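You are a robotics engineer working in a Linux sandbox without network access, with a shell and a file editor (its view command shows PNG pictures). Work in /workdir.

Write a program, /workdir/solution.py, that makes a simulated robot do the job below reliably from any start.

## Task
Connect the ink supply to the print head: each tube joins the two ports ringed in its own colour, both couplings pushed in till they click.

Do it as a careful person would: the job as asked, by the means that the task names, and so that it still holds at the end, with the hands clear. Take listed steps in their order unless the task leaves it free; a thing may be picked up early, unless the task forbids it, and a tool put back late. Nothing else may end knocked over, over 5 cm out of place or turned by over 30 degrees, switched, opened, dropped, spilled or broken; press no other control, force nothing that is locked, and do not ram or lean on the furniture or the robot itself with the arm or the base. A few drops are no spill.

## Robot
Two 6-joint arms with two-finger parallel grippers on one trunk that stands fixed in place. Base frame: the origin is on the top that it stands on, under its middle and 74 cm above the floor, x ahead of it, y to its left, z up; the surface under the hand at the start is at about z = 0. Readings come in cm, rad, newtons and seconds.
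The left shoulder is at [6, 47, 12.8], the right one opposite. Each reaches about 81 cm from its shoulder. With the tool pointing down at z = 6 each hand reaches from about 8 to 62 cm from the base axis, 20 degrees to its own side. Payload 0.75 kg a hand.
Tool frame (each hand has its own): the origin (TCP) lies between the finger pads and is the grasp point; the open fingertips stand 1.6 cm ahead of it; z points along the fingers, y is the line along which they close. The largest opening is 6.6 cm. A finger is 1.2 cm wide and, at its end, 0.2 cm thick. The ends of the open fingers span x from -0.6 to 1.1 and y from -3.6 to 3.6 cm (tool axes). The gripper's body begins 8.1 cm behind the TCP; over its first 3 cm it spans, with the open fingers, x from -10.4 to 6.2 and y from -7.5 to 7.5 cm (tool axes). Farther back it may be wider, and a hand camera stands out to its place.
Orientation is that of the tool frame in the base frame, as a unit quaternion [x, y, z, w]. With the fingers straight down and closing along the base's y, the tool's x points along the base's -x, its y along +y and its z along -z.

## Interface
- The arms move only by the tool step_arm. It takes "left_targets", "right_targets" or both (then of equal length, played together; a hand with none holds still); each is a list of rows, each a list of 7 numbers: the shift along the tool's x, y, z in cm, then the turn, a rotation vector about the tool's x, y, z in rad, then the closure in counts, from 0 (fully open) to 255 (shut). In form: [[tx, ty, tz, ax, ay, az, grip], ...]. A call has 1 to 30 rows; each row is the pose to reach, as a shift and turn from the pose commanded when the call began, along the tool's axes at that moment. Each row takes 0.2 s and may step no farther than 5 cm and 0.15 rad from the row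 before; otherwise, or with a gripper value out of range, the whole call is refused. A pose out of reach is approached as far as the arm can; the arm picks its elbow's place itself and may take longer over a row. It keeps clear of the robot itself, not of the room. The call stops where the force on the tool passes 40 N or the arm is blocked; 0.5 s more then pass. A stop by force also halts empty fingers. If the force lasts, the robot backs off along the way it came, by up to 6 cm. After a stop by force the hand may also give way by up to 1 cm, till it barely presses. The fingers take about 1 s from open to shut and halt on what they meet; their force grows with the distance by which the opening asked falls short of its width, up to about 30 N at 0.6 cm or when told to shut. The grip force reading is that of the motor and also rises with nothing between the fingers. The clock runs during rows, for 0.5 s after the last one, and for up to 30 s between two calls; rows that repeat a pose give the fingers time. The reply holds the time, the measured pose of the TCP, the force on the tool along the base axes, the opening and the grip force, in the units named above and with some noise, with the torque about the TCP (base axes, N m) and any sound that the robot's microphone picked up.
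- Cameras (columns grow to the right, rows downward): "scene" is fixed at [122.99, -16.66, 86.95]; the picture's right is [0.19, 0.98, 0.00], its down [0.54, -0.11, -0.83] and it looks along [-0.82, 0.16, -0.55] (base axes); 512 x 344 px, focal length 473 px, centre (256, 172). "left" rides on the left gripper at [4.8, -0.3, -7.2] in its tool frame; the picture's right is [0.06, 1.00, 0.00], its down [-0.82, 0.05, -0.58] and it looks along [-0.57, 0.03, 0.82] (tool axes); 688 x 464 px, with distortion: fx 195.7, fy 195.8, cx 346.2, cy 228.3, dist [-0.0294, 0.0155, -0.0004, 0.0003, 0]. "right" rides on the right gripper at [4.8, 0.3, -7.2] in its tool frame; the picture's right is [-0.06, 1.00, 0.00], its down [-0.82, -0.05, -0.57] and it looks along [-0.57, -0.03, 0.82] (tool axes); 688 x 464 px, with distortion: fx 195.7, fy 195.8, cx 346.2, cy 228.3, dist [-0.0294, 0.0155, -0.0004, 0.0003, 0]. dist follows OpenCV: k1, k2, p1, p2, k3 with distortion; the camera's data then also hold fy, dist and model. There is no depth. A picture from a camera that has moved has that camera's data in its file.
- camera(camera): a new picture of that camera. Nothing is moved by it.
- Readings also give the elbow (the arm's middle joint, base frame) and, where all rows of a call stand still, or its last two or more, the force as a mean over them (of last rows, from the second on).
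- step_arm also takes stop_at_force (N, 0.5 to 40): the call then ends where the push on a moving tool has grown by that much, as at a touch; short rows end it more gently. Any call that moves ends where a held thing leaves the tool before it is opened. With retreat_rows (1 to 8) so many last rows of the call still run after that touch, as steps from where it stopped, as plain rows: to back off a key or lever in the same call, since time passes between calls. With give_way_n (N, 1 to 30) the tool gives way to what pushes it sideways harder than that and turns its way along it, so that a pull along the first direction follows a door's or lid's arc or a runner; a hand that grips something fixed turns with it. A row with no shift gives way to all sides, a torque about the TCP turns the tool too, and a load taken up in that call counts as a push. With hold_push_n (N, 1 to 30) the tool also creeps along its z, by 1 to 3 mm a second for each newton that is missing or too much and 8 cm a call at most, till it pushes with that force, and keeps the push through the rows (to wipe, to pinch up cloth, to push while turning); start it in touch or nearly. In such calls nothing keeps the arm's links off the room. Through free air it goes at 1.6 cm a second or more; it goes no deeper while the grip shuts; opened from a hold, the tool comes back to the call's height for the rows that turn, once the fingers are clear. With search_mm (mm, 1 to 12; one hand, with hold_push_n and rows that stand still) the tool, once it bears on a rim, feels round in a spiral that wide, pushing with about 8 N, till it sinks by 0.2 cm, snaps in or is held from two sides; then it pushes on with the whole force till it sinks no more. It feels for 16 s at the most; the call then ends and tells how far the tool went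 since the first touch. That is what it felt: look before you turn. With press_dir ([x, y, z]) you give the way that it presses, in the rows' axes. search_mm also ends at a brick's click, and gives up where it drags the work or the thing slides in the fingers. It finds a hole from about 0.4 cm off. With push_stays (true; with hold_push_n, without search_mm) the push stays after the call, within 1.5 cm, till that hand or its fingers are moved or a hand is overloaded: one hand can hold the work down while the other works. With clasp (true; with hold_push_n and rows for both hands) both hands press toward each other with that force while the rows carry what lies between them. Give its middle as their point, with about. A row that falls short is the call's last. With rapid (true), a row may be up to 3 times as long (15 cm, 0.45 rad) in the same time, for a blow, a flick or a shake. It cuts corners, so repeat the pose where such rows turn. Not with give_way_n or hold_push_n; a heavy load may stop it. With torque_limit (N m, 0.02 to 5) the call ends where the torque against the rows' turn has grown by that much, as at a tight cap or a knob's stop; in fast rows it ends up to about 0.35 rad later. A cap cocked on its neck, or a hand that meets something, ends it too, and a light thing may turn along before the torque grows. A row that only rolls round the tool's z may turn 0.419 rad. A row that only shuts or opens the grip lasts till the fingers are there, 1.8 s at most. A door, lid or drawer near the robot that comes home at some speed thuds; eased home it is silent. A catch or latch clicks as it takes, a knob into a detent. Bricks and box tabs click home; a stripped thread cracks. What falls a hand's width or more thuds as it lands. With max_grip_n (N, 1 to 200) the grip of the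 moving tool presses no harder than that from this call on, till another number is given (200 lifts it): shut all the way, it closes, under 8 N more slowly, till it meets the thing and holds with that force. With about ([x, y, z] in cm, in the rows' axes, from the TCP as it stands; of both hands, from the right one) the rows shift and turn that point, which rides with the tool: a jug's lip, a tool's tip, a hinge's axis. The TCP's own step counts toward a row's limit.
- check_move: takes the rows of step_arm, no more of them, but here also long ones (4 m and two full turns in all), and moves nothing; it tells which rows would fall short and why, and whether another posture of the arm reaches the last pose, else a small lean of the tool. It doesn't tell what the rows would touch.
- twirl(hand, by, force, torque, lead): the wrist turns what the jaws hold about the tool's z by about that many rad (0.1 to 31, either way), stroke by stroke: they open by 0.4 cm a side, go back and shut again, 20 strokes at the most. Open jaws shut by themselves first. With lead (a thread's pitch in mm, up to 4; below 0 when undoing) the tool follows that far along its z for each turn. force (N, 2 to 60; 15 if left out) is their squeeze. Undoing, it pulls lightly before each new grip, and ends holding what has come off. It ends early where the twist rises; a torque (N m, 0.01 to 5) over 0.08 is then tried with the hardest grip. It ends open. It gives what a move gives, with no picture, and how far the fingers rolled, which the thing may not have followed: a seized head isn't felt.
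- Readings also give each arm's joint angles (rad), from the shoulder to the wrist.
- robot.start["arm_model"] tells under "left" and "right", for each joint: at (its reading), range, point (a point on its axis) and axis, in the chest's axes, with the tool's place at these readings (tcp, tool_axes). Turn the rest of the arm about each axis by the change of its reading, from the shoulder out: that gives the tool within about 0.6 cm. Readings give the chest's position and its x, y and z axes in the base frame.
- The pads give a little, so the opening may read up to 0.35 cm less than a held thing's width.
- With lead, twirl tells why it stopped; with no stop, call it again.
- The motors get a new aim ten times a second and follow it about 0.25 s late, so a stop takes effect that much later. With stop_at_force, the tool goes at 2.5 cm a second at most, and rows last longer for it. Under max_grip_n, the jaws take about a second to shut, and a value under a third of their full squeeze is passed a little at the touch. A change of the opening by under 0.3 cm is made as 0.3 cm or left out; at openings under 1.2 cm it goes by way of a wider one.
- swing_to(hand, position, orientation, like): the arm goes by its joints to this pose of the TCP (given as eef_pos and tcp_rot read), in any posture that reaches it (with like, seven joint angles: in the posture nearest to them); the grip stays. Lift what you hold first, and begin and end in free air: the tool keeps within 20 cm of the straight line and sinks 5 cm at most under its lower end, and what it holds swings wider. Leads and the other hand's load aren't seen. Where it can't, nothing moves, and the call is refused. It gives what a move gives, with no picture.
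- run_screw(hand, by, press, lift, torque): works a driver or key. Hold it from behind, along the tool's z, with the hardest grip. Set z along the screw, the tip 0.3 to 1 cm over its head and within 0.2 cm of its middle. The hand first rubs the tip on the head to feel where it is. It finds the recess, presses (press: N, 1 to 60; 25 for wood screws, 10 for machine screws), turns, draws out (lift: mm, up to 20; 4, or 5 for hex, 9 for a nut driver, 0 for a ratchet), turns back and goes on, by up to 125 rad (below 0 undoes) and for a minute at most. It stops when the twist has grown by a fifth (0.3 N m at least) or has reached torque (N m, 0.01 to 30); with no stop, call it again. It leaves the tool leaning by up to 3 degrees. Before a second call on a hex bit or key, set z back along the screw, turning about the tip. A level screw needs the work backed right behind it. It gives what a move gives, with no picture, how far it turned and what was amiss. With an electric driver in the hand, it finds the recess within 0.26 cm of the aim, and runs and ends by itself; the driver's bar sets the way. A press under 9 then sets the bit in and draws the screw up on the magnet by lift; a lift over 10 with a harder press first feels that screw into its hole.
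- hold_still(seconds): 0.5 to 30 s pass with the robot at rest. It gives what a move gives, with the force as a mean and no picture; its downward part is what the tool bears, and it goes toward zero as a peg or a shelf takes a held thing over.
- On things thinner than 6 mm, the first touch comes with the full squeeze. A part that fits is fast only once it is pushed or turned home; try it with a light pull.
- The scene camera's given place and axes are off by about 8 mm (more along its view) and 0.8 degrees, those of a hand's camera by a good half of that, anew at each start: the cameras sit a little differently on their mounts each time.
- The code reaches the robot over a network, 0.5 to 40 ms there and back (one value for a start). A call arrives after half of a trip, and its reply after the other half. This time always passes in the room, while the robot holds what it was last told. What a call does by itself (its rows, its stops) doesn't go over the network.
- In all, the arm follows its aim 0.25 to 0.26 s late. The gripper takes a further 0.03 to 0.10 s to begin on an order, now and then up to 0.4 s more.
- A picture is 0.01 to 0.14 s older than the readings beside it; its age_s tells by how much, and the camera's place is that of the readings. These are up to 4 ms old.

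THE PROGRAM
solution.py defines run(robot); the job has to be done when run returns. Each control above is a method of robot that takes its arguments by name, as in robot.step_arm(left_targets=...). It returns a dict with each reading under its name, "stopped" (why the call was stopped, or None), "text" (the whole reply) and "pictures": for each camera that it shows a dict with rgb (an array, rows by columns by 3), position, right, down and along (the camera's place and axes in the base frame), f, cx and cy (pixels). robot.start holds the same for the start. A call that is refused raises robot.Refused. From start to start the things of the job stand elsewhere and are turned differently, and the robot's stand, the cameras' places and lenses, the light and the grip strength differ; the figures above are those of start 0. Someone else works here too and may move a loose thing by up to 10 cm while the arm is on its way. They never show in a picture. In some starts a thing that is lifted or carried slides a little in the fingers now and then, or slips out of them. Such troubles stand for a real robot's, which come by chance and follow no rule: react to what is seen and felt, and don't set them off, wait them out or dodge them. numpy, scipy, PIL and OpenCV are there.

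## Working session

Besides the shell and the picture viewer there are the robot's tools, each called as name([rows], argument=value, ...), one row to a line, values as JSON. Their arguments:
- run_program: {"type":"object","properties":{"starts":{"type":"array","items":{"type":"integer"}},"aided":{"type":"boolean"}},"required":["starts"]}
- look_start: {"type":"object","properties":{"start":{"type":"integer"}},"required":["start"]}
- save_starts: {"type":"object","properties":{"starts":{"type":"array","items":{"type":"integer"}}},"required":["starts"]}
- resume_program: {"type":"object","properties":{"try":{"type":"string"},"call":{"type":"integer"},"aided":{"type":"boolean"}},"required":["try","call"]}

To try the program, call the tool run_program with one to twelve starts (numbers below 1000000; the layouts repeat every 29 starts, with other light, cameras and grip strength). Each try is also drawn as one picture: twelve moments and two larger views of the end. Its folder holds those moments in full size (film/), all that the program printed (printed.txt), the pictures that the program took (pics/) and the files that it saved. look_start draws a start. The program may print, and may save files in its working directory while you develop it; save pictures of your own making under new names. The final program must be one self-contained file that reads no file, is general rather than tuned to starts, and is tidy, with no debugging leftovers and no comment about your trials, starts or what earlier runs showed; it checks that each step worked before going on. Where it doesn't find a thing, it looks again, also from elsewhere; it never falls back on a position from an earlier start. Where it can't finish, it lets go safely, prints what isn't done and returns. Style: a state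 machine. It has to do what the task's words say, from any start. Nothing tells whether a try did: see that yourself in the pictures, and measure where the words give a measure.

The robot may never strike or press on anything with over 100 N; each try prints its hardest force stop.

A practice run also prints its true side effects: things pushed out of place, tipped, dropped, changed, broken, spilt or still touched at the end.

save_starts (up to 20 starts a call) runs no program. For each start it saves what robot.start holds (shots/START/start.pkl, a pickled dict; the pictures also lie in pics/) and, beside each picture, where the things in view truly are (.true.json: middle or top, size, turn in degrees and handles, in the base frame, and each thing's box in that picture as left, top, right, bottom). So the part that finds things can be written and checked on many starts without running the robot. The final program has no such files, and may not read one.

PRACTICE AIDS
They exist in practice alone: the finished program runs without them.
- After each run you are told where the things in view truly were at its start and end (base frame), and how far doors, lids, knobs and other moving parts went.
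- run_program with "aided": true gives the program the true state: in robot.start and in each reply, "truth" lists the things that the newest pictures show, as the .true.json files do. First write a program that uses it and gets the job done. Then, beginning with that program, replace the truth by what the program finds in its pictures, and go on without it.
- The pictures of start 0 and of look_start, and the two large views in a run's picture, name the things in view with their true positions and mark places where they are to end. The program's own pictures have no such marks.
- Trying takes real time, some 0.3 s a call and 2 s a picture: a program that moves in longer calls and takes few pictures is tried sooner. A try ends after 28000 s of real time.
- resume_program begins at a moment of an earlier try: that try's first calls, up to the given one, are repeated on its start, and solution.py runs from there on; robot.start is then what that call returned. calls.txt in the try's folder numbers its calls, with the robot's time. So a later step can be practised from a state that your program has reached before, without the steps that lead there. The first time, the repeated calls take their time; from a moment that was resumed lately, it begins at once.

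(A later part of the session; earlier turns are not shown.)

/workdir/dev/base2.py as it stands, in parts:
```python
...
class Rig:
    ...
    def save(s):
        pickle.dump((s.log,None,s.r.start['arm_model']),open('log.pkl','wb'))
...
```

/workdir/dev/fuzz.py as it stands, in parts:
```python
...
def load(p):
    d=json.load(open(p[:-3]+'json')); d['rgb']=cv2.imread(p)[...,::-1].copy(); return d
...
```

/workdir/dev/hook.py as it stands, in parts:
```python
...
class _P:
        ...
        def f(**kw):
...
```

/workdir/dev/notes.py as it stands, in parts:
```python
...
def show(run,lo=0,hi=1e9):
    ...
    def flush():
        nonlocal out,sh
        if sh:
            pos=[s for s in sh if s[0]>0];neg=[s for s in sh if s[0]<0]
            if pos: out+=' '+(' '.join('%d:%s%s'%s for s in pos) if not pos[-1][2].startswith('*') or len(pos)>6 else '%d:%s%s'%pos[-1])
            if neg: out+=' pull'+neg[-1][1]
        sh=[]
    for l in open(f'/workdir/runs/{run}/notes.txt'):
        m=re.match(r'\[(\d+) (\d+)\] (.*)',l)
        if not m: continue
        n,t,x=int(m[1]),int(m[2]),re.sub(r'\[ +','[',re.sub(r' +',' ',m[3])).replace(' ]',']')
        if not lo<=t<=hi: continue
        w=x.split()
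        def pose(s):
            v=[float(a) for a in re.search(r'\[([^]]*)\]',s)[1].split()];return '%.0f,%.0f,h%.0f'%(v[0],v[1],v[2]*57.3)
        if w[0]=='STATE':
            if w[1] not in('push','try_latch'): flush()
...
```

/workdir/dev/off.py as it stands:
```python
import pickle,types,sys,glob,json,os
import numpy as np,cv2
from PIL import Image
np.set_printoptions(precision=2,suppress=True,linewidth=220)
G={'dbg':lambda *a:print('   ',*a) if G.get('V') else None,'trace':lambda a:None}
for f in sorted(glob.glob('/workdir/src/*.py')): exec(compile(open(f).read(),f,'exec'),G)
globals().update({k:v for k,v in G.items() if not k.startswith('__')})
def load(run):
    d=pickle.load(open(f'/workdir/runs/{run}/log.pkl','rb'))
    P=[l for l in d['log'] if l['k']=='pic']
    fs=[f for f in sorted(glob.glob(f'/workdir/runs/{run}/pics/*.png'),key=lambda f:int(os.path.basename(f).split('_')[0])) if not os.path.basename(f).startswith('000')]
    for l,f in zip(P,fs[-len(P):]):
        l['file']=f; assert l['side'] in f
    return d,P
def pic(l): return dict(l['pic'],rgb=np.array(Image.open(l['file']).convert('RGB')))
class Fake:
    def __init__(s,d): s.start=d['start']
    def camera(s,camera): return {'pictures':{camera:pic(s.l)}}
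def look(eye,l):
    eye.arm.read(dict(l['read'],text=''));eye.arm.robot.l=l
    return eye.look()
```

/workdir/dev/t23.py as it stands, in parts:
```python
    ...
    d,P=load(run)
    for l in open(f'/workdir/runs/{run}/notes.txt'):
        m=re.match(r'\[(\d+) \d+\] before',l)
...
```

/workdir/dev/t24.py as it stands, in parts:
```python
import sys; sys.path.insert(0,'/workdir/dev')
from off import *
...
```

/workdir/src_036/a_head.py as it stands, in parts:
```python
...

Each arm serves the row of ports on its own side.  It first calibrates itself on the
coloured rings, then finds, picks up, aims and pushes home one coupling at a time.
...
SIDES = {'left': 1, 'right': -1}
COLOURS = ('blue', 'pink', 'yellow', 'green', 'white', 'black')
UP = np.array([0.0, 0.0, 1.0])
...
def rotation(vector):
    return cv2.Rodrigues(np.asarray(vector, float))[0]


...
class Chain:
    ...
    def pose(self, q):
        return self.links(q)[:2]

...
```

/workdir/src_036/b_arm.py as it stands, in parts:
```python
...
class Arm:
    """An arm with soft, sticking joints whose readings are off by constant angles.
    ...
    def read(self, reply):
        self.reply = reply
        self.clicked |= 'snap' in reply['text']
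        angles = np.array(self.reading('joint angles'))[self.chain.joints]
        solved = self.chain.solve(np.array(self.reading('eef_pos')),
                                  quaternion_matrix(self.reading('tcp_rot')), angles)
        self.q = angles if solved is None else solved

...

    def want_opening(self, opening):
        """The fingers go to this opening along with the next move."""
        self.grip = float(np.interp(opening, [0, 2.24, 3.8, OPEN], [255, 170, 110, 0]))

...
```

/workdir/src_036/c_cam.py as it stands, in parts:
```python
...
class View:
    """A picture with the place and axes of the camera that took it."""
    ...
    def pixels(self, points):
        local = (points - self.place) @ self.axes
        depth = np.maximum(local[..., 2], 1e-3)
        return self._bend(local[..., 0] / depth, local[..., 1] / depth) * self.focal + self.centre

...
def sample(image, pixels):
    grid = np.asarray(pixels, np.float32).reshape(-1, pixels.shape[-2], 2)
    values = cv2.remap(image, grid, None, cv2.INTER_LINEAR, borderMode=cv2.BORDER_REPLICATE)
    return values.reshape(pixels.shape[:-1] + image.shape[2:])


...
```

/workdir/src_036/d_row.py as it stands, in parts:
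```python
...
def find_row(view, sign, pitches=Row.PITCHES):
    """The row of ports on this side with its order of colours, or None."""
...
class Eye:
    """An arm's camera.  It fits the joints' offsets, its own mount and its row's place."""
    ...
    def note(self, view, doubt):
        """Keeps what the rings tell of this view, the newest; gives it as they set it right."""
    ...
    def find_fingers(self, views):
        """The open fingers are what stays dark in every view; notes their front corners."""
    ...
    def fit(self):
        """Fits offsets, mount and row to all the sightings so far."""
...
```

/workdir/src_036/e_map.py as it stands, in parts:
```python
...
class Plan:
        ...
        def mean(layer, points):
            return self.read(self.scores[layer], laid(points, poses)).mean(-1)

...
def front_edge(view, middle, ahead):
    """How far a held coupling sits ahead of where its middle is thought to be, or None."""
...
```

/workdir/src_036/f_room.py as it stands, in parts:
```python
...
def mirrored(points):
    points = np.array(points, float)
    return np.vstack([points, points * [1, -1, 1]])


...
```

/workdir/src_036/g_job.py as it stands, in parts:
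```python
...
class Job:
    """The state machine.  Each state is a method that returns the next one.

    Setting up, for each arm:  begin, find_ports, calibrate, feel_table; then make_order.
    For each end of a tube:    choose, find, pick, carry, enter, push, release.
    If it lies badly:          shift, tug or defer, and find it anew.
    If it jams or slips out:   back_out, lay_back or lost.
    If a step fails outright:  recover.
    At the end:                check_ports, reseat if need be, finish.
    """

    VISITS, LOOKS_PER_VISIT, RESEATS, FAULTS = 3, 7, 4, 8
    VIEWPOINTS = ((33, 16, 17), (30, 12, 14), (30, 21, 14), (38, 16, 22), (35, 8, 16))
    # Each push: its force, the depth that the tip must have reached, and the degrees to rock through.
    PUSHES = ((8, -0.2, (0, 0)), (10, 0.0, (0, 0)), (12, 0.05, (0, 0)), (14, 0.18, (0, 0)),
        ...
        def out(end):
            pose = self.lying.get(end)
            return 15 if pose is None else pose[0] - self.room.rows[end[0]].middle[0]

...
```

```bash
cd /workdir && cat dev/x_res.py; python3 - <<'E'
import glob,cv2,json,numpy as np
run='036_start7022'
calls=[l.split() for l in open(f'runs/{run}/calls.txt') if 'camera' in l]
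fs=sorted((f for f in glob.glob(f'runs/{run}/pics/*.png') if not f.split('/')[-1].startswith('000')),key=lambda f:int(f.split('/')[-1].split('_')[0]))
M={int(c[0]):f for c,f in zip(calls,fs)}
T=[]
N=[n for n in M if n>515 and json.load(open(M[n][:-3]+'json'))['position'][2]<14.2 and 'left' in M[n] and n not in (676,)][:24]
print(N)
for n in N:
    im=cv2.resize(cv2.imread(M[n])[100:290,295:405],None,fx=2.1,fy=2.1,interpolation=cv2.INTER_CUBIC)
    im=(255*(im/255.)**0.6).astype(np.uint8)
    cv2.putText(im,str(n),(3,14),0,0.55,(0,0,255),2); T.append(im)
cv2.imwrite('v/m2.png',np.vstack([np.hstack(T[i:i+8]) for i in range(0,24,8)]))
E
```

```text
_mo = Job.make_order
def make_order(self):
    self.room.home |= {('left', 'white'), ('right', 'white')}
    nxt = _mo(self)
    self.to_clear = []
    self.order.sort(key=lambda c: c != 'blue')
    return nxt
Job.make_order = make_order
[521, 524, 540, 617, 621, 719, 723, 749, 779, 783, 829, 834, 850, 886, 891, 948, 953, 966, 1002, 1007, 1106, 1110, 1172, 1176]
```

View /workdir/v/m2.png

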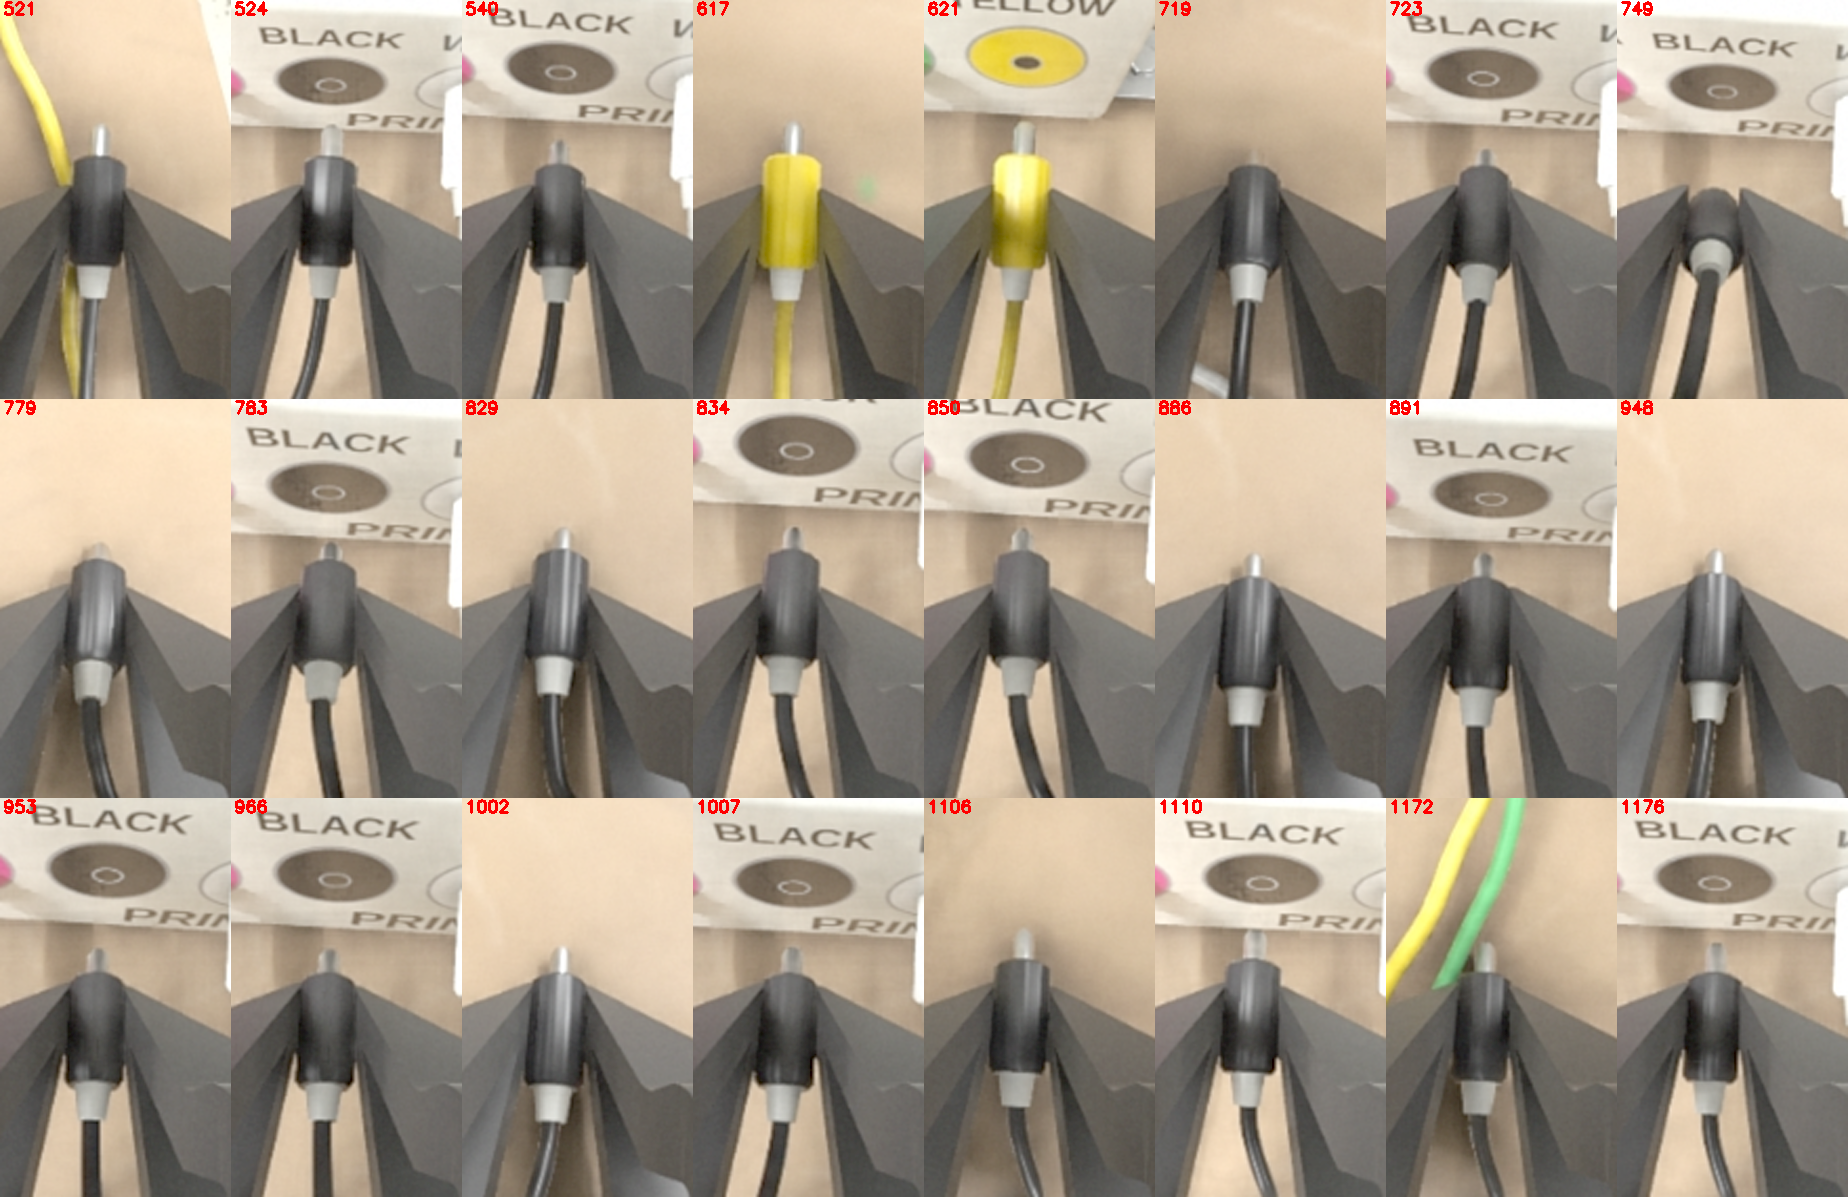

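```bash
cd /workdir && ls runs | cut -d_ -f1 | sort | uniq -c | tr '\n' ' '; echo; sed -n 1,200p runs/037_start7022/notes.txt | sed -n '/STATE pick left black/,+22p' | head -5; grep -n "STATE pick left black" -A24 runs/037_start7022/notes.txt | cut -c1-230; grep -n "dbg" src/g_job.py | cut -c1-200
```

```text
      1 003       2 004       1 005       1 006       1 007       1 008       1 009       1 010       1 011       1 012       4 013       1 014       3 015       4 016       4 017       6 018       8 019       2 020       3 021       4 022      12 023       4 024       1 025      12 026       2 027       4 028       4 029      12 030      12 031      12 032      12 033      12 034       1 035      12 036       1 037 
268:[366 472] STATE pick left black
269-[368 476] close [37.48 14.71  1.51] [ 0.07 -0.1   0.03] 0.00
270-[370 480] touch [-0.07  0.05 -0.41] stopped in row 8 (left hand): the force on the tool changed by as much [4.4, -5.1, 0.0]
271-[372 482] took -0.16 1.26 32.80 [ 0.1   0.2  -0.37]
272-[373 482] edge 0.08 1.27
273-[373 482] held [0.2  0.   1.02] [0.81 0.   0.58] T [38.2, 15.7, 0.8] 90 [38.1 13.6  0.7]
274-[374 483] STATE carry left black
275-[377 488] edge 0.10 1.44
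276-[377 488] sight [ 0.02 -0.01 -0.13] 0.10 -1.61 [ 0.19 -0.15] 1.26 T [19.6, 9.5, 3.8] 89 [21.7  9.4  3.8]
277-[377 488] STATE enter left black
278-[378 489] near -0.72 [0.01 0.21] [ 1.48 -4.27 -5.54  4.73 -0.38 -2.94  2.06 12.59  7.33  4.01  3.97  2.05]
279-[379 490] near -0.49 [0.02 0.25] [ 1.63 -4.27 -5.19  4.73 -1.85 -2.99  2.06 12.59  7.33  4.01  3.97  2.05]
280-[380 492] near -0.26 [ 0.06 -0.02] [ 2.09 -4.27 -6.39  4.36 -0.92 -2.99  2.06 12.59  7.33  4.01  3.97  2.05]
281-[382 494] shove 6 0.09 [0.03 0.07] [ 0.11  0.12 -0.15] [14.4, -10.5, -8.6]   T [17.9, 9.3, 4.0] 90 [20.   9.3  4. ]
282-[383 496] round 0.15 0.11 [0.03 0.05] T [17.9, 9.3, 4.0] 90 [20.   9.4  4. ]
283-[384 497] shove 6 0.11 [0.04 0.06] [ 0.2  -0.13  0.44] [18.1, -15.1, -8.6]   T [17.9, 9.3, 4.0] 90 [20.   9.4  4. ]
284-[385 500] round 0.30 0.12 [0.05 0.05] T [17.9, 9.3, 4.0] 89 [20.   9.4  4. ]
285-[386 501] shove 6 0.13 [0.06 0.06] [ 0.17 -0.24  0.7 ] [8.2, -3.1, -10.8]   T [17.9, 9.3, 4.0] 89 [20.   9.4  4. ]
286-[386 501] STATE push left black
287-[387 502] shove 8 0.12 [0.06 0.06] [ 0.17 -0.24  0.7 ] [15.6, -11.2, -10.5]   T [17.9, 9.3, 4.0] 89 [20.   9.4  4. ]
288-[388 503] shove 10 0.37 [0.05 0.11] [ 0.21 -0.12  0.44] [14.6, -6.7, -10.4]   T [17.7, 9.3, 4.1] 89 [19.8  9.3  4.1]
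289-[389 504] shove 12 0.86 [0.03 0.13] [ 0.74 -0.09 -0.22] [17.6, -7.0, -11.0] SNAP  T [17.2, 9.3, 4.1] 87 [19.3  9.3  4.2]
290-[389 504] STATE release left black
291-[392 507] HOME ('left', 'black') T [17.3, 9.3, 4.1] 88 [19.3  9.3  4.1]
292-[392 507] STATE choose left black
46:            dbg('STATE', state.__name__, self.side, self.colour)  #dbg
99:            dbg('NO WAY', place, best and best[:2])  #dbg
170:            dbg('close', poses[0], change, self.plans[0].crowding(self.colour, poses[0]))  #dbg
266:                dbg('spot', ends[i], costs[i])  #dbg
295:        dbg('touch', arm.pose()[0] - grasp.place, arm.reply['stopped'] and arm.reply['stopped'][:70], arm.reading('contact_force'))  #dbg
305:            dbg('down', excess)  #dbg
328:        dbg('took', (arm.pose()[0] - grasp.place)[2] - arm.floor, arm.reading('opening'), arm.reading('grip_force'), arm.pose()[0] - grasp.place)  #dbg
360:        dbg('put', self.arm.reading('opening'))  #dbg
395:        dbg('sight', sighting and error, slide, *self.off_port(), self.arm.reading('opening'), truth_of(self.colour, self.port))  #dbg
405:        dbg('shove', force, *self.off_port(), np.degrees(rotation_vector(arm.pose()[1] @ self.aimed(0)[1].T)), arm.reading('contact_force'), 'SNAP' * ('snap' in arm.reply['text']), (arm.reply['sto
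419:        dbg('round', radius, *self.off_port(), truth_now(self))  #dbg
460:                    dbg('calib', len(eye.sightings), eye.misfit)  #dbg
466:        dbg('calib', len(eye.sightings), np.degrees(arm.offset), eye.mount[:3], row.place, eye.misfit)  #dbg
474:        dbg('table', self.edges)  #dbg
503:        dbg('order', self.to_clear, self.order, self.lying)  #dbg
538:        dbg('found', self.pose)  #dbg
553:        dbg('style', np.degrees(self.grasp.style[1:3]), self.grasp.style[3])  #dbg
590:        dbg('tug', self.grasp.pose, np.degrees(self.grasp.style[1:3]), self.grasp.style[3])  #dbg
596:        dbg('haul', far_off and spot and spot.pose)  #dbg
625:        dbg('held', self.held, self.held_axis, truth_of(self.colour, middle))  #dbg
661:            dbg('near', *self.off_port(), arm.trail.T.ravel() * 1e3)  #dbg
692:        self.eye.look()  #dbg
720:        dbg('HOME', self.end, truth_now(self))  #dbg
757:        dbg('check', {c: np.round(g, 2) for c, g in gaps.items()})  #dbg
```

```bash
cd /workdir && cat > dev/heldset.py <<'E'
import sys,re; sys.path.insert(0,'/workdir/dev')
from off import *
cv2.setNumThreads(1)
runs=sorted(r for r in os.listdir('/workdir/runs') if r[:3]>='019' and os.path.exists(f'/workdir/runs/{r}/log.pkl') and r[:3]!='035')
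part=int(sys.argv[1]); out=[]
def nums(s): return np.array([float(x) for x in re.findall(r'-?\d+\.?\d*',s)])
for run in runs[part::2]:
    try:
        d,P=load(run); N=[re.match(r'\[(\d+) (\d+)\] (.*)',l) for l in open(f'/workdir/runs/{run}/notes.txt')]; N=[(int(m[1]),m[3]) for m in N if m]
        S=[(n,t.split()[1:]) for n,t in N if t.startswith('STATE')]
        def state(n): return [s for k,s in S if k<n][-1]
        eyes={}
        for side in SIDES:
            arm=Arm(Fake(d),side); eye=Eye(arm); views=[]
            for l in P:
                st=state(l['n'])
                if l['side']!=side or st[0] not in('find_ports','calibrate'): continue
                if st[0]=='find_ports':
                    arm.offset=np.zeros(6); eye=Eye(arm); views=[]; v=look(eye,l); eye.row=find_row(v,arm.sign)
                    if eye.row and eye.note(v,1.0): eye.fit()
                else:
                    views.append(look(eye,l))
                    if eye.note(views[-1],1.0): eye.fit()
            eye.find_fingers(views); eye.fit(); eyes[side]=eye
        for l in P:
            st=state(l['n'])
            if st[0] not in('pick','carry','back_out') or not 0.95<l['read'][l['side']+'_opening']<1.6: continue
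            eye=eyes[l['side']]; v=look(eye,l)
            H=[t for n,t in N if n<=l['n'] and t.startswith('held')][-1]; h=nums(H.split('T')[0])
            T=[t for n,t in N if n==l['n'] and t.startswith(('held','sight')) and 'T [' in t]
            T=nums(T[0].split('T')[1]) if T else None
            nxt=[s[0] for k,s in S if k>=l['n']]; 
            e=[i for i,s in enumerate(nxt) if s in('release','back_out','lay_back','lost')]
            res=(nxt[e[0]],nxt[:e[0]].count('enter')) if e else ('cut',0)
            out.append(dict(run=run,n=l['n'],side=l['side'],colour=st[2],phase=st[0],file=l['file'],pic=l['pic'],place=v.place,axes=v.axes,pose=eye.arm.pose(),held=h[:3],axis=h[3:6]/np.linalg.norm(h[3:6]),truth=T,res=res))
    except Exception as e: print(run,repr(e))
pickle.dump(out,open(f'/workdir/dev/held{part}.pkl','wb')); print(len(out))
E
export OMP_NUM_THREADS=1; (python3 dev/heldset.py 0 & python3 dev/heldset.py 1; wait) 2>&1 | tail -20
python3 - <<'E'
import pickle,collections,numpy as np
D=sum((pickle.load(open(f'/workdir/dev/held{i}.pkl','rb')) for i in (0,1)),[])
C=[x for x in D if x['phase']=='carry']
print(collections.Counter(x['res'] for x in C if x['run']>='030'))
print(collections.Counter(x['res'] for x in C if x['run']<'030'))
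print(sum(x['truth'] is not None and len(x['truth'])==7 for x in D))
E
```

```text
023_start2015 AttributeError("'NoneType' object has no attribute 'colours'")
023_start2020 AttributeError("'NoneType' object has no attribute 'colours'")
023_start2026 AttributeError("'NoneType' object has no attribute 'colours'")
851
019_start1002 AttributeError("'NoneType' object has no attribute 'colours'")
019_start1009 AttributeError("'NoneType' object has no attribute 'colours'")
019_start1012 AttributeError("'NoneType' object has no attribute 'colours'")
019_start1020 AttributeError("'NoneType' object has no attribute 'colours'")
020_start0 AttributeError("'NoneType' object has no attribute 'colours'")
021_start1 AttributeError("'NoneType' object has no attribute 'colours'")
021_start5 AttributeError("'NoneType' object has no attribute 'colours'")
022_start18 AttributeError("'NoneType' object has no attribute 'colours'")
022_start5 AttributeError("'NoneType' object has no attribute 'colours'")
023_start2007 AttributeError("'NoneType' object has no attribute 'colours'")
023_start2011 AttributeError("'NoneType' object has no attribute 'colours'")
023_start2014 AttributeError("'NoneType' object has no attribute 'colours'")
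023_start2018 AttributeError("'NoneType' object has no attribute 'colours'")
023_start2022 AttributeError("'NoneType' object has no attribute 'colours'")
023_start2029 AttributeError("'NoneType' object has no attribute 'colours'")
832
Counter({('release', 1): 572, ('back_out', 1): 31, ('back_out', 2): 2, ('release', 3): 2})
Counter({('release', 1): 202, ('back_out', 1): 4, ('back_out', 2): 1})
20
```

```bash
cd /workdir && cat > dev/hs.py <<'E'
import sys; sys.path.insert(0,'/workdir/dev')
from off import *
D=sum((pickle.load(open(f'/workdir/dev/held{i}.pkl','rb')) for i in (0,1)),[])
D.sort(key=lambda x:(x['run'],x['n']))
def view(x): return View(pic(x),x['place'],x['axes'])
def frame(x):
    p,t=x['pose']; return p+t@x['held'], t@x['axis']
E
cat > /tmp/a.py <<'E'
exec(open('/workdir/dev/hs.py').read())
rows=[]
for ph in ('pick','carry'):
  T=[]
  for c in COLOURS:
    acc=[]
    for x in [x for x in D if x['colour']==c and x['phase']==ph and x['res']==('release',1)][:60]:
        v=view(x); m,a=frame(x); s=front_edge(v,m,a)
        if s is None: continue
        m=m+s*a; side=np.cross(UP,a); side/=np.linalg.norm(side)
        A,B=np.meshgrid(np.arange(3,-3.01,-0.0125),np.arange(1.2,-1.2,-0.0125),indexing='ij')
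        acc.append(sample(v.image,v.pixels(m+A[...,None]*a+B[...,None]*side)))
    im=np.mean(acc,0).astype(np.uint8)
    for k in range(0,481,40): im[min(k,480),:8]=(255,0,0)
    T.append(im)
  rows.append(np.hstack(T))
  print(((v.place-m)@np.column_stack([a,side,np.cross(a,side)])))
Image.fromarray(np.vstack(rows)).save('/workdir/v/m.png')
E
python3 /tmp/a.py
```

```text
[-1.47  0.07  8.53]
[-1.45  0.02  8.53]
```

View /workdir/v/m.png

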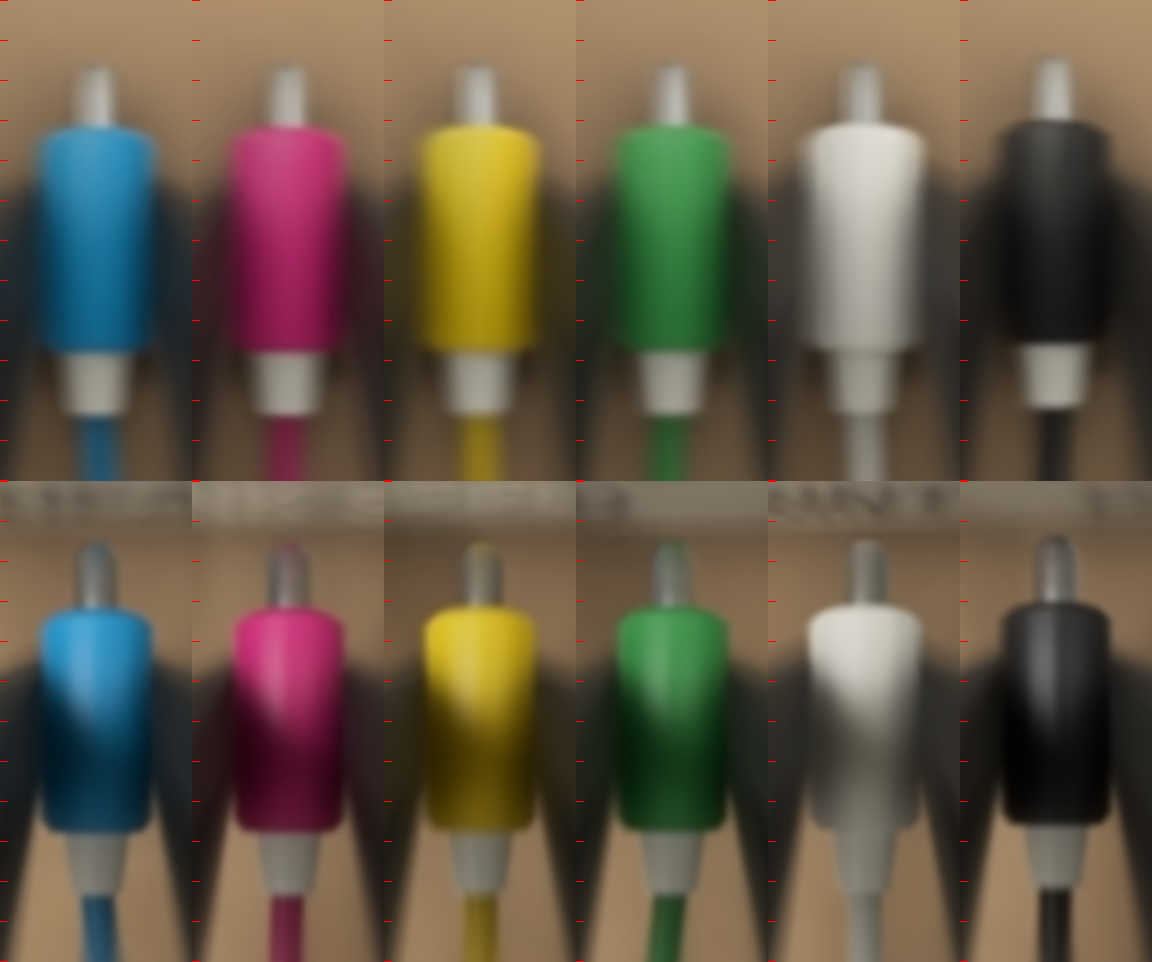

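```bash
cd /workdir && cat > dev/seat.py <<'E'
# rims: along, aside, the two heights of which the outer one shows, weight
RIMS = np.array([[2.33, 0.08, 0.1, 0.1], [2.33, 0.0, 0.1, 0.1], [1.28, 0.1, 0.62, 0.62], [1.28, 0.38, 0.5, 0.5], [1.28, 0.52, 0.35, 0.35],
                 [-1.3, 0.53, 0.35, -0.35], [-1.3, 0.2, 0.6, 0.4], [-2.03, 0.08, 0.31, 0.19], [-2.03, 0.26, 0.18, -0.18]])
def seat(view, middle, ahead, full=False):
    rims = np.vstack([RIMS, RIMS * [1, -1, 1, 1]])
    side = np.cross(UP, ahead); side /= np.linalg.norm(side); top = np.cross(ahead, side)
    light = cv2.GaussianBlur(np.log(view.image + 20), (0, 0), 0.8)
    edges = np.tanh(np.linalg.norm(np.gradient(light, axis=0), axis=-1) / 0.2).astype(np.float32)
    slides, lifts, pitches, asides = np.arange(-0.9, 0.9, 0.025), np.arange(-0.3, 0.7, 0.1), np.radians(np.arange(-24, 37, 2.)), np.array([-0.08, 0, 0.08])
    S = []
    for p in pitches:
        a, t = ahead * np.cos(p) - top * np.sin(p), top * np.cos(p) + ahead * np.sin(p)
        pts = (rims[:, 0, None, None] * a + rims[:, 1, None, None] * side + rims[:, 2:, None] * t)
        px = view.pixels(middle + pts)
        pick = (px[..., 1] * -np.sign(rims[:, :1])).argmax(1)
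        pts = pts[np.arange(len(rims)), pick]
        allp = middle + slides[:, None, None, None, None] * ahead + lifts[:, None, None, None] * top + asides[:, None, None] * side + pts
        S.append(sample(edges, view.pixels(allp)).mean(-1))
    S = np.array(S)
    i = np.unravel_index(S.argmax(), S.shape)
    return np.degrees(pitches[i[0]]), slides[i[1]], lifts[i[2]], S.max(), S[np.abs(pitches) < 0.05].max()
E
cat > /tmp/b.py <<'E'
exec(open('/workdir/dev/hs.py').read()); exec(open('/workdir/dev/seat.py').read())
cv2.setNumThreads(1)
k=int(sys.argv[1]); R={}
for i,x in enumerate(D):
    if i%2==k: R[i]=seat(view(x),*frame(x))
pickle.dump(R,open(f'/tmp/seat{k}.pkl','wb'))
E
cat > /tmp/c.py <<'E'
exec(open('/workdir/dev/hs.py').read())
R={}; [R.update(pickle.load(open(f'/tmp/seat{k}.pkl','rb'))) for k in (0,1)]
for ph in('pick','carry'):
  for c in COLOURS:
    a=np.array([R[i] for i,x in enumerate(D) if x['phase']==ph and x['colour']==c and x['res']==('release',1)])
    print(ph,c,len(a),'pitch',np.percentile(a[:,0],[1,10,50,90,99]),'slide',np.percentile(a[:,1],[1,50,99]),'lift',np.percentile(a[:,2],[10,50,90]),'score',np.percentile(a[:,3],[1,50]))
for i,x in enumerate(D):
    if x['phase']=='carry' and x['res']!=('release',1):
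        print(x['run'],x['n'],x['side'],x['colour'],x['res'],'pick',np.array(R[i-1][:3]),'carry',np.array(R[i]),*([ 'back',np.array(R[i+1][:3]),D[i+1]['res']] if D[i+1]['phase']=='back_out' else []))
E
export OMP_NUM_THREADS=1; time (python3 /tmp/b.py 0 & python3 /tmp/b.py 1; wait); python3 /tmp/c.py
```

```text
pick blue 131 pitch [ 4.  6.  8. 10. 12.] slide [-0.17 -0.1  -0.05] lift [0.  0.1 0.3] score [0.63 0.78]
pick pink 130 pitch [ 4.  4.  8. 10. 12.] slide [-0.17 -0.1  -0.05] lift [0.  0.1 0.3] score [0.62 0.73]
pick yellow 131 pitch [ 4.   6.  10.  12.  13.4] slide [-0.19 -0.1  -0.02] lift [0.  0.2 0.4] score [0.6  0.75]
pick green 128 pitch [ 4.  4.  8. 10. 12.] slide [-0.17 -0.1  -0.01] lift [0.  0.1 0.3] score [0.59 0.7 ]
pick white 130 pitch [ 4.  6. 10. 14. 14.] slide [-0.15 -0.07  0.02] lift [0.1 0.3 0.4] score [0.48 0.65]
pick black 124 pitch [ 2.  4.  8. 12. 12.] slide [-0.09  0.    0.53] lift [-0.1  0.1  0.3] score [0.66 0.78]
carry blue 131 pitch [-10.  -2.   4.   6.   8.] slide [-0.32 -0.1   0.1 ] lift [0.  0.1 0.2] score [0.65 0.75]
carry pink 130 pitch [-17.42 -10.     0.     6.     8.  ] slide [-0.3  -0.06  0.51] lift [0.  0.2 0.4] score [0.59 0.7 ]
carry yellow 131 pitch [-15.6  -6.    4.    6.   11.4] slide [-0.29 -0.05  0.51] lift [0.  0.1 0.3] score [0.6  0.73]
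carry green 128 pitch [-8.  -6.   4.   6.6 10. ] slide [-0.3  -0.05  0.09] lift [0.  0.2 0.3] score [0.58 0.71]
carry white 130 pitch [-15.42  -6.     4.     6.     8.  ] slide [-0.29 -0.05  0.85] lift [0.1 0.2 0.3] score [0.42 0.6 ]
carry black 124 pitch [-8. -4.  6.  8. 10.] slide [-0.2   0.03  0.48] lift [0.   0.15 0.3 ] score [0.7  0.82]
024_start2012 299 right green ('back_out', 1) pick [10.   -0.12  0.3 ] carry [ 6.   -0.22  0.2   0.65  0.63] back [ 8.   -0.27  0.1 ] ('release', 1)
024_start2029 278 right green ('back_out', 2) pick [ 2.   -0.07  0.1 ] carry [ 6.   -0.15  0.2   0.67  0.64] back [ 8.   -0.15  0.1 ] ('release', 1)
025_start2029 326 left black ('back_out', 1) pick [ 4.    0.03 -0.1 ] carry [ 4.    0.13 -0.1   0.82  0.79] back [-8.    0.15  0.1 ] ('back_out', 1)
026_start3025 501 left black ('back_out', 1) pick [14.    0.03  0.2 ] carry [14.   -0.02  0.2   0.79  0.66] back [12.  -0.1  0.2] ('release', 1)
026_start3028 329 right pink ('back_out', 1) pick [ 8.   -0.12  0.1 ] carry [ 4.   -0.17  0.1   0.64  0.63]
030_start3018 439 right white ('back_out', 1) pick [ 2.   -0.07  0.3 ] carry [ 6.   -0.17 -0.1   0.47  0.44]
030_start3018 839 right pink ('back_out', 1) pick [24.   -0.17  0.4 ] carry [24.   -0.17  0.3   0.71  0.57] back [ 0.   -0.37 -0.3 ] ('back_out', 1)
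030_start3022 251 left blue ('back_out', 1) pick [ 4.  -0.3  0.6] carry [ 2.   -0.37  0.6   0.8   0.8 ] back [ 2.   -0.42  0.6 ] ('back_out', 1)
030_start3022 337 left blue ('back_out', 1) pick [18.   -0.07  0.3 ] carry [-14.     0.8    0.6    0.73   0.68] back [ 6.   -0.12  0.2 ] ('back_out', 1)
030_start3022 410 left blue ('back_out', 1) pick [14.   -0.12  0.3 ] carry [-10.     0.75   0.6    0.74   0.72] back [ 0.   -0.12  0.2 ] ('release', 1)
030_start3026 370 left green ('back_out', 1) pick [ 8.   -0.05  0.1 ] carry [-8.    0.03  0.2   0.71  0.66]
030_start3029 433 right black ('back_out', 1) pick [12.   0.   0.1] carry [6.   0.08 0.1  0.82 0.78]
030_start3033 379 right blue ('back_out', 1) pick [10.  -0.2  0.5] carry [ 6.   -0.25  0.4   0.78  0.74] back [ 6.   -0.25  0.4 ] ('back_out', 1)
030_start3033 443 right blue ('back_out', 1) pick [28.   -0.12  0.6 ] carry [26.   -0.1   0.5   0.83  0.59]
030_start3033 656 right green ('back_out', 1) pick [12.   -0.17  0.4 ] carry [ 6.   -0.1   0.1   0.76  0.74] back [26.   -0.25  0.1 ] ('back_out', 2)
030_start3033 779 right green ('back_out', 1) pick [ 2.   -0.12  0.2 ] carry [ 6.   -0.07  0.2   0.66  0.64] back [16.   -0.55  0.  ] ('release', 2)
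030_start3033 910 left black ('back_out', 1) pick [ 8.   -0.02  0.1 ] carry [-2.    0.08  0.2   0.74  0.74]
030_start3033 951 left black ('back_out', 1) pick [16.   0.7  0.4] carry [0.   0.8  0.3  0.71 0.71] back [4.   0.75 0.3 ] ('release', 1)
030_start3037 455 right yellow ('back_out', 1) pick [10.   -0.17  0.4 ] carry [ 4.   -0.15  0.3   0.63  0.63] back [-6.   -0.15  0.6 ] ('release', 1)
031_start3043 288 right pink ('release', 3) pick [ 2.   -0.25  0.5 ] carry [ 4.  -0.4  0.5  0.7  0.7]
031_start3043 427 right green ('back_out', 1) pick [10.   -0.12  0.2 ] carry [ 8.   -0.2   0.2   0.68  0.64] back [ 4.  -0.5 -0.1] ('release', 1)
031_start3054 489 left black ('back_out', 1) pick [12.    0.03  0.  ] carry [10.   -0.05  0.    0.78  0.72] back [16.  -0.2  0. ] ('release', 1)
031_start3060 242 right pink ('back_out', 1) pick [10.   -0.12  0.3 ] carry [10.   -0.25  0.2   0.74  0.66]
031_start3060 398 right white ('back_out', 1) pick [24.   -0.07  0.6 ] carry [24.   -0.2   0.6   0.56  0.5 ] back [4.   0.63 0.3 ] ('back_out', 1)
031_start3060 468 right white ('back_out', 1) pick [12.   -0.07  0.3 ] carry [ 6.   -0.22  0.2   0.54  0.53] back [ 8.   -0.55  0.1 ] ('back_out', 1)
032_start3033 468 right black ('back_out', 1) pick [8.  0.  0.1] carry [8.   0.05 0.2  0.83 0.78] back [14.   -0.12 -0.3 ] ('release', 1)
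032_start3060 445 right black ('back_out', 1) pick [10.   -0.05  0.2 ] carry [ 6.   -0.12  0.2   0.87  0.8 ] back [ 4.  -0.8  0. ] ('lay_back', 0)
032_start3060 480 right black ('back_out', 1) pick [ 8.   -0.02  0.3 ] carry [ 8.   -0.07  0.3   0.83  0.75] back [22.  -0.2 -0.2] ('back_out', 3)
032_start3060 664 left black ('back_out', 2) pick [18.   0.   0.3] carry [14.    0.08  0.1   0.76  0.72] back [6.   0.05 0.  ] ('release', 1)
032_start5000 187 right white ('release', 3) pick [ 6.   -0.12  0.3 ] carry [-2.    0.03  0.2   0.59  0.59]
032_start5003 230 right blue ('back_out', 1) pick [ 8.    0.05 -0.1 ] carry [8.   0.03 0.1  0.77 0.73] back [14.   -0.17  0.  ] ('release', 1)
032_start5004 252 right blue ('back_out', 1) pick [12.  -0.1  0.3] carry [10.    0.    0.3   0.79  0.7 ] back [4.  0.  0.2] ('release', 1)
033_start6001 356 left pink ('back_out', 1) pick [10.   -0.07  0.1 ] carry [4.   0.   0.1  0.76 0.76] back [ 8.   -0.02  0.  ] ('release', 1)
033_start6001 427 right black ('back_out', 1) pick [12.   0.   0.2] carry [ 6.   -0.12  0.3   0.84  0.79] back [30.  -0.4  0. ] ('back_out', 2)
033_start6001 495 right black ('back_out', 2) pick [14.   0.   0.4] carry [14.    0.    0.3   0.83  0.66] back [ 8.   -0.05  0.2 ] ('release', 1)
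033_start6004 226 right blue ('back_out', 1) pick [ 6.   -0.17  0.3 ] carry [ 0.   -0.17  0.2   0.64  0.64] back [ 6.  -0.2  0.3] ('release', 1)
033_start6005 484 left black ('back_out', 1) pick [10.   0.   0.1] carry [ 8.   -0.07  0.1   0.74  0.7 ] back [ 2.   -0.07  0.  ] ('release', 1)
033_start6012 429 left black ('back_out', 1) pick [10.    0.03  0.1 ] carry [2.   0.05 0.2  0.79 0.79] back [10.   -0.02  0.  ] ('release', 1)
033_start6019 250 right pink ('back_out', 1) pick [12.   -0.12  0.4 ] carry [12.   -0.22  0.4   0.68  0.64] back [ 6.   -0.25  0.3 ] ('release', 1)
033_start6019 533 right black ('back_out', 1) pick [10.   -0.05  0.4 ] carry [ 6.   -0.1   0.3   0.81  0.77] back [36.  -0.3 -0.3] ('lay_back', 0)
real	1m16.826s
user	2m16.799s
sys	0m14.065s
```

```bash
cd /workdir && cat > dev/seat.py <<'E'
def dipfit(view, middle, ahead, tip=2.24, body=1.27, collar=2.06, sat=0.2):
    rims = mirrored([[tip, 0.1, 0.1], [tip, 0.03, 0.1], [body, 0.1, 0.62], [body, 0.38, 0.5], [body, 0.52, 0.35],
                     [-1.3, 0.53, -0.35], [-1.3, 0.2, 0.4], [-collar, 0.08, 0.2], [-collar, 0.26, -0.18]])
    light = cv2.GaussianBlur(np.log(view.image + 20), (0, 0), 0.8)
    edges = np.tanh(np.linalg.norm(np.gradient(light, axis=0), axis=-1) / sat)
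    across = np.cross(UP, ahead); across/=np.linalg.norm(across)
    axes = np.column_stack([ahead, across, np.cross(ahead, across)])
    shifts = np.array(list(itertools.product(np.arange(-0.5, 0.3, 0.025), (-0.08, 0, 0.08), np.arange(-0.3, 0.75, 0.1))))
    angles = np.arange(-6, 41, 2)
    fits = np.array([sample(edges, view.pixels(middle + (shifts[:, None] + rims @ rotation([0, np.radians(a), 0]).T) @ axes.T)).mean(-1) for a in angles])
    i,j=np.unravel_index(fits.argmax(),fits.shape)
    return angles[i], shifts[j][0], shifts[j][2], fits.max(), fits.max()-fits[angles<=2].max()
def seat(v,m,a,**k): return dipfit(v,m+a*(front_edge(v,m,a) or 0),a,**k)
E
cat > /tmp/d.py <<'E'
exec(open('/workdir/dev/hs.py').read()); exec(open('/workdir/dev/seat.py').read())
cv2.setNumThreads(1)
X=[x for x in D if x['res']==('release',1) and x['phase']!='back_out'][::13]
V=[(view(x),*frame(x)) for x in X]; ph=np.array([x['phase']=='pick' for x in X])
run='036_start7022'
calls=[l.split() for l in open(f'/workdir/runs/{run}/calls.txt') if 'camera' in l]
fs=sorted((f for f in glob.glob(f'/workdir/runs/{run}/pics/*.png') if not f.split('/')[-1].startswith('000')),key=lambda f:int(f.split('/')[-1].split('_')[0]))
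M={int(c[0]):f for c,f in zip(calls,fs)}
x0=[x for x in D if x['run']=='037_start7022' and x['side']=='left' and x['colour']=='black'][0]
NN=[521, 524, 540, 719, 723, 749, 779, 783, 829, 834, 850, 886, 891, 948, 953, 966, 1002, 1007, 1106, 1110, 1172, 1176,1189]
W=[(view(dict(x0,file=M[n])),*frame(x0)) for n in NN]
print(NN)
for k in eval(sys.argv[1]):
    a=np.array([seat(*v,**k) for v in V])
    print(k); 
    for m in (ph,~ph): print('   pitch',np.percentile(a[m,0],[2,10,50,90,98]),'slide',np.percentile(a[m,1],[2,50,98]),'lift',np.percentile(a[m,2],[10,50,90]),'score',np.median(a[m,3]).round(3),'gain',np.percentile(a[m,4],[90,100]))
    b=np.array([seat(*v,**k) for v in W]); print('  ',b[:,0].astype(int)); print('  ',b[:,2].round(1)); print('  ',b[:,4])
E
export OMP_NUM_THREADS=1; (python3 /tmp/d.py "[{},dict(tip=2.18),dict(tip=2.24,collar=2.1),dict(sat=0.12)]" > /tmp/o1 & python3 /tmp/d.py "[dict(tip=2.3,collar=2.1),dict(body=1.32),dict(body=1.32,tip=2.28,collar=2.1),dict(sat=0.35)]" > /tmp/o2; wait); cat /tmp/o1 /tmp/o2
```

```text
[521, 524, 540, 719, 723, 749, 779, 783, 829, 834, 850, 886, 891, 948, 953, 966, 1002, 1007, 1106, 1110, 1172, 1176, 1189]
{}
   pitch [2.   2.   4.   8.   9.64] slide [-0.15 -0.07  0.04] lift [0.  0.1 0.3] score 0.75 gain [0.04 0.09]
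   pitch [-5.64 -2.2   2.    6.    7.64] slide [-0.12 -0.05  0.02] lift [0.  0.2 0.3] score 0.744 gain [0.02 0.05]
   [ 6  2 16 22 24 -4 24 18 18 16 -4 18 16 20 16 18 14 14  4  4  6  6  6]
   [-0.2 -0.2 -0.3 -0.3 -0.2  0.7  0.2 -0.1  0.3  0.2 -0.2  0.3  0.2  0.4  0.2  0.3  0.3  0.2  0.   0.1 -0.3 -0.2 -0.1]
   [0.01 0.   0.13 0.22 0.21 0.   0.25 0.18 0.08 0.16 0.   0.09 0.08 0.13 0.17 0.18 0.09 0.09 0.01 0.01 0.04 0.04 0.01]
{'tip': 2.18}
   pitch [0. 0. 2. 6. 6.] slide [-0.15 -0.07  0.05] lift [0.09 0.2  0.3 ] score 0.755 gain [0.02 0.06]
   pitch [-6.   -2.2   0.    4.    5.64] slide [-0.12 -0.05  0.02] lift [0.   0.2  0.31] score 0.737 gain [0.01 0.03]
   [ 2 -2 12 20 22 -6 24 18 18 14 12 16 14 18 14 14 10 10  2  2  4  4 10]
   [-0.2 -0.2 -0.3 -0.3 -0.3  0.7  0.3 -0.1  0.3  0.1 -0.1  0.2  0.2  0.3  0.2  0.2  0.1  0.2  0.1  0.2 -0.2 -0.2 -0.2]
   [0.   0.   0.13 0.22 0.24 0.   0.25 0.15 0.08 0.18 0.02 0.09 0.11 0.13 0.17 0.19 0.07 0.11 0.   0.   0.01 0.   0.  ]
{'tip': 2.24, 'collar': 2.1}
   pitch [2.  2.  4.  6.2 8. ] slide [-0.12 -0.05  0.05] lift [-0.1  0.1  0.2] score 0.747 gain [0.03 0.08]
   pitch [-6.   -4.    2.    6.    7.64] slide [-0.1  -0.05  0.03] lift [-0.1  0.1  0.2] score 0.744 gain [0.01 0.05]
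   [ 4  2 16 22 24 -6 24 18 18 18 -4 18 18 20 16 16 12 14  4  4  6  4  2]
   [-0.3 -0.3 -0.3 -0.3 -0.3  0.6  0.2 -0.1  0.2  0.3 -0.2  0.2  0.2  0.3  0.1  0.1  0.   0.2 -0.1  0.  -0.3 -0.3 -0.3]
   [0.   0.   0.14 0.23 0.2  0.   0.25 0.16 0.06 0.15 0.   0.07 0.06 0.09 0.14 0.15 0.08 0.07 0.01 0.01 0.05 0.04 0.  ]
{'sat': 0.12}
   pitch [ 2.  2.  6.  8. 10.] slide [-0.15 -0.07  0.05] lift [0.  0.1 0.3] score 0.887 gain [0.05 0.09]
   pitch [-5.64 -0.2   4.    8.    8.  ] slide [-0.12 -0.06  0.03] lift [0.  0.2 0.3] score 0.875 gain [0.02 0.06]
   [ 6  2 14 24 24 34 26 20 18 18 -2 20 16 20 16 18 16 14  4  2  8  6  6]
   [-0.2 -0.2 -0.3 -0.1 -0.2  0.7  0.4  0.   0.2  0.4 -0.1  0.4  0.2  0.3  0.2  0.3  0.3  0.2  0.   0.  -0.2 -0.2 -0.1]
   [0.01 0.   0.12 0.21 0.2  0.   0.27 0.18 0.11 0.15 0.   0.12 0.06 0.14 0.16 0.19 0.1  0.1  0.01 0.   0.05 0.03 0.  ]
[521, 524, 540, 719, 723, 749, 779, 783, 829, 834, 850, 886, 891, 948, 953, 966, 1002, 1007, 1106, 1110, 1172, 1176, 1189]
{'tip': 2.3, 'collar': 2.1}
   pitch [ 4.    4.    6.    8.2  11.64] slide [-0.12 -0.05  0.07] lift [-0.1   0.05  0.2 ] score 0.735 gain [0.05 0.1 ]
   pitch [-6.   -6.    4.    8.    9.64] slide [-0.1  -0.05  0.03] lift [0.  0.1 0.2] score 0.75 gain [0.03 0.05]
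   [ 6  4 18 22 26 -6 26 20 20 20  0 20  2 20 18 20 18 16  6  6 10  8  6]
   [-0.3 -0.3 -0.3 -0.3 -0.2  0.5  0.3 -0.1  0.3  0.3 -0.3  0.3  0.1  0.3  0.2  0.3  0.3  0.2 -0.1  0.  -0.3 -0.3 -0.3]
   [0.03 0.01 0.12 0.22 0.15 0.   0.24 0.2  0.05 0.11 0.   0.06 0.   0.09 0.12 0.13 0.06 0.02 0.03 0.05 0.09 0.05 0.04]
{'body': 1.32}
   pitch [0.   0.   2.   6.   7.64] slide [-0.15 -0.07  0.03] lift [-0.1  0.1  0.2] score 0.757 gain [0.02 0.07]
   pitch [-6.   -2.    0.    4.    5.64] slide [-0.12 -0.07  0.  ] lift [-0.1  0.1  0.2] score 0.741 gain [0.01 0.03]
   [ 2  0 16 22 24 -2 22 18 16 14 12 16 14 16 14 14 12 10  2  2  4  4  2]
   [-0.3 -0.3 -0.3 -0.3 -0.2  0.7  0.  -0.2  0.1 -0.1 -0.2  0.1  0.   0.1  0.1  0.1  0.1  0.   0.   0.  -0.3 -0.3 -0.3]
   [0.   0.   0.12 0.25 0.24 0.   0.26 0.15 0.09 0.18 0.03 0.11 0.1  0.13 0.18 0.18 0.08 0.12 0.   0.   0.02 0.01 0.  ]
{'body': 1.32, 'tip': 2.28, 'collar': 2.1}
   pitch [0. 2. 4. 6. 8.] slide [-0.12 -0.07  0.05] lift [-0.2  0.   0.1] score 0.754 gain [0.03 0.08]
   pitch [-6.   -4.    2.    6.    7.64] slide [-0.12 -0.05  0.03] lift [-0.2  0.   0.1] score 0.747 gain [0.01 0.04]
   [ 6  2 18 24 24 -2 24 18 18 16 -4 18 16 20 16 16 12 12  4  4  8  6  4]
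   [-0.3 -0.3 -0.3 -0.3 -0.3  0.6  0.1 -0.3  0.1  0.1 -0.3  0.1  0.   0.2  0.   0.1 -0.1  0.  -0.2 -0.1 -0.3 -0.3 -0.3]
   [0.01 0.   0.15 0.26 0.23 0.   0.28 0.15 0.08 0.17 0.   0.08 0.08 0.1  0.15 0.16 0.07 0.09 0.   0.   0.05 0.05 0.01]
{'sat': 0.35}
   pitch [2. 2. 4. 6. 8.] slide [-0.15 -0.07  0.04] lift [0.  0.1 0.3] score 0.55 gain [0.03 0.07]
   pitch [-6.  -2.2  2.   6.   6. ] slide [-0.12 -0.05  0.03] lift [0.  0.2 0.3] score 0.554 gain [0.01 0.03]
   [ 4  2 16 20 24 -4 24 18 18 16 -2 16 16 20 16 18 14 12  6  4  8  6  4]
   [-0.2 -0.2 -0.3 -0.3 -0.1  0.7  0.2 -0.1  0.3  0.1  0.   0.2  0.2  0.4  0.2  0.3  0.3  0.2  0.1  0.1 -0.1 -0.2 -0.2]
   [0.01 0.   0.12 0.19 0.18 0.   0.2  0.13 0.08 0.13 0.   0.08 0.06 0.13 0.14 0.15 0.1  0.06 0.01 0.01 0.03 0.03 0.01]
```

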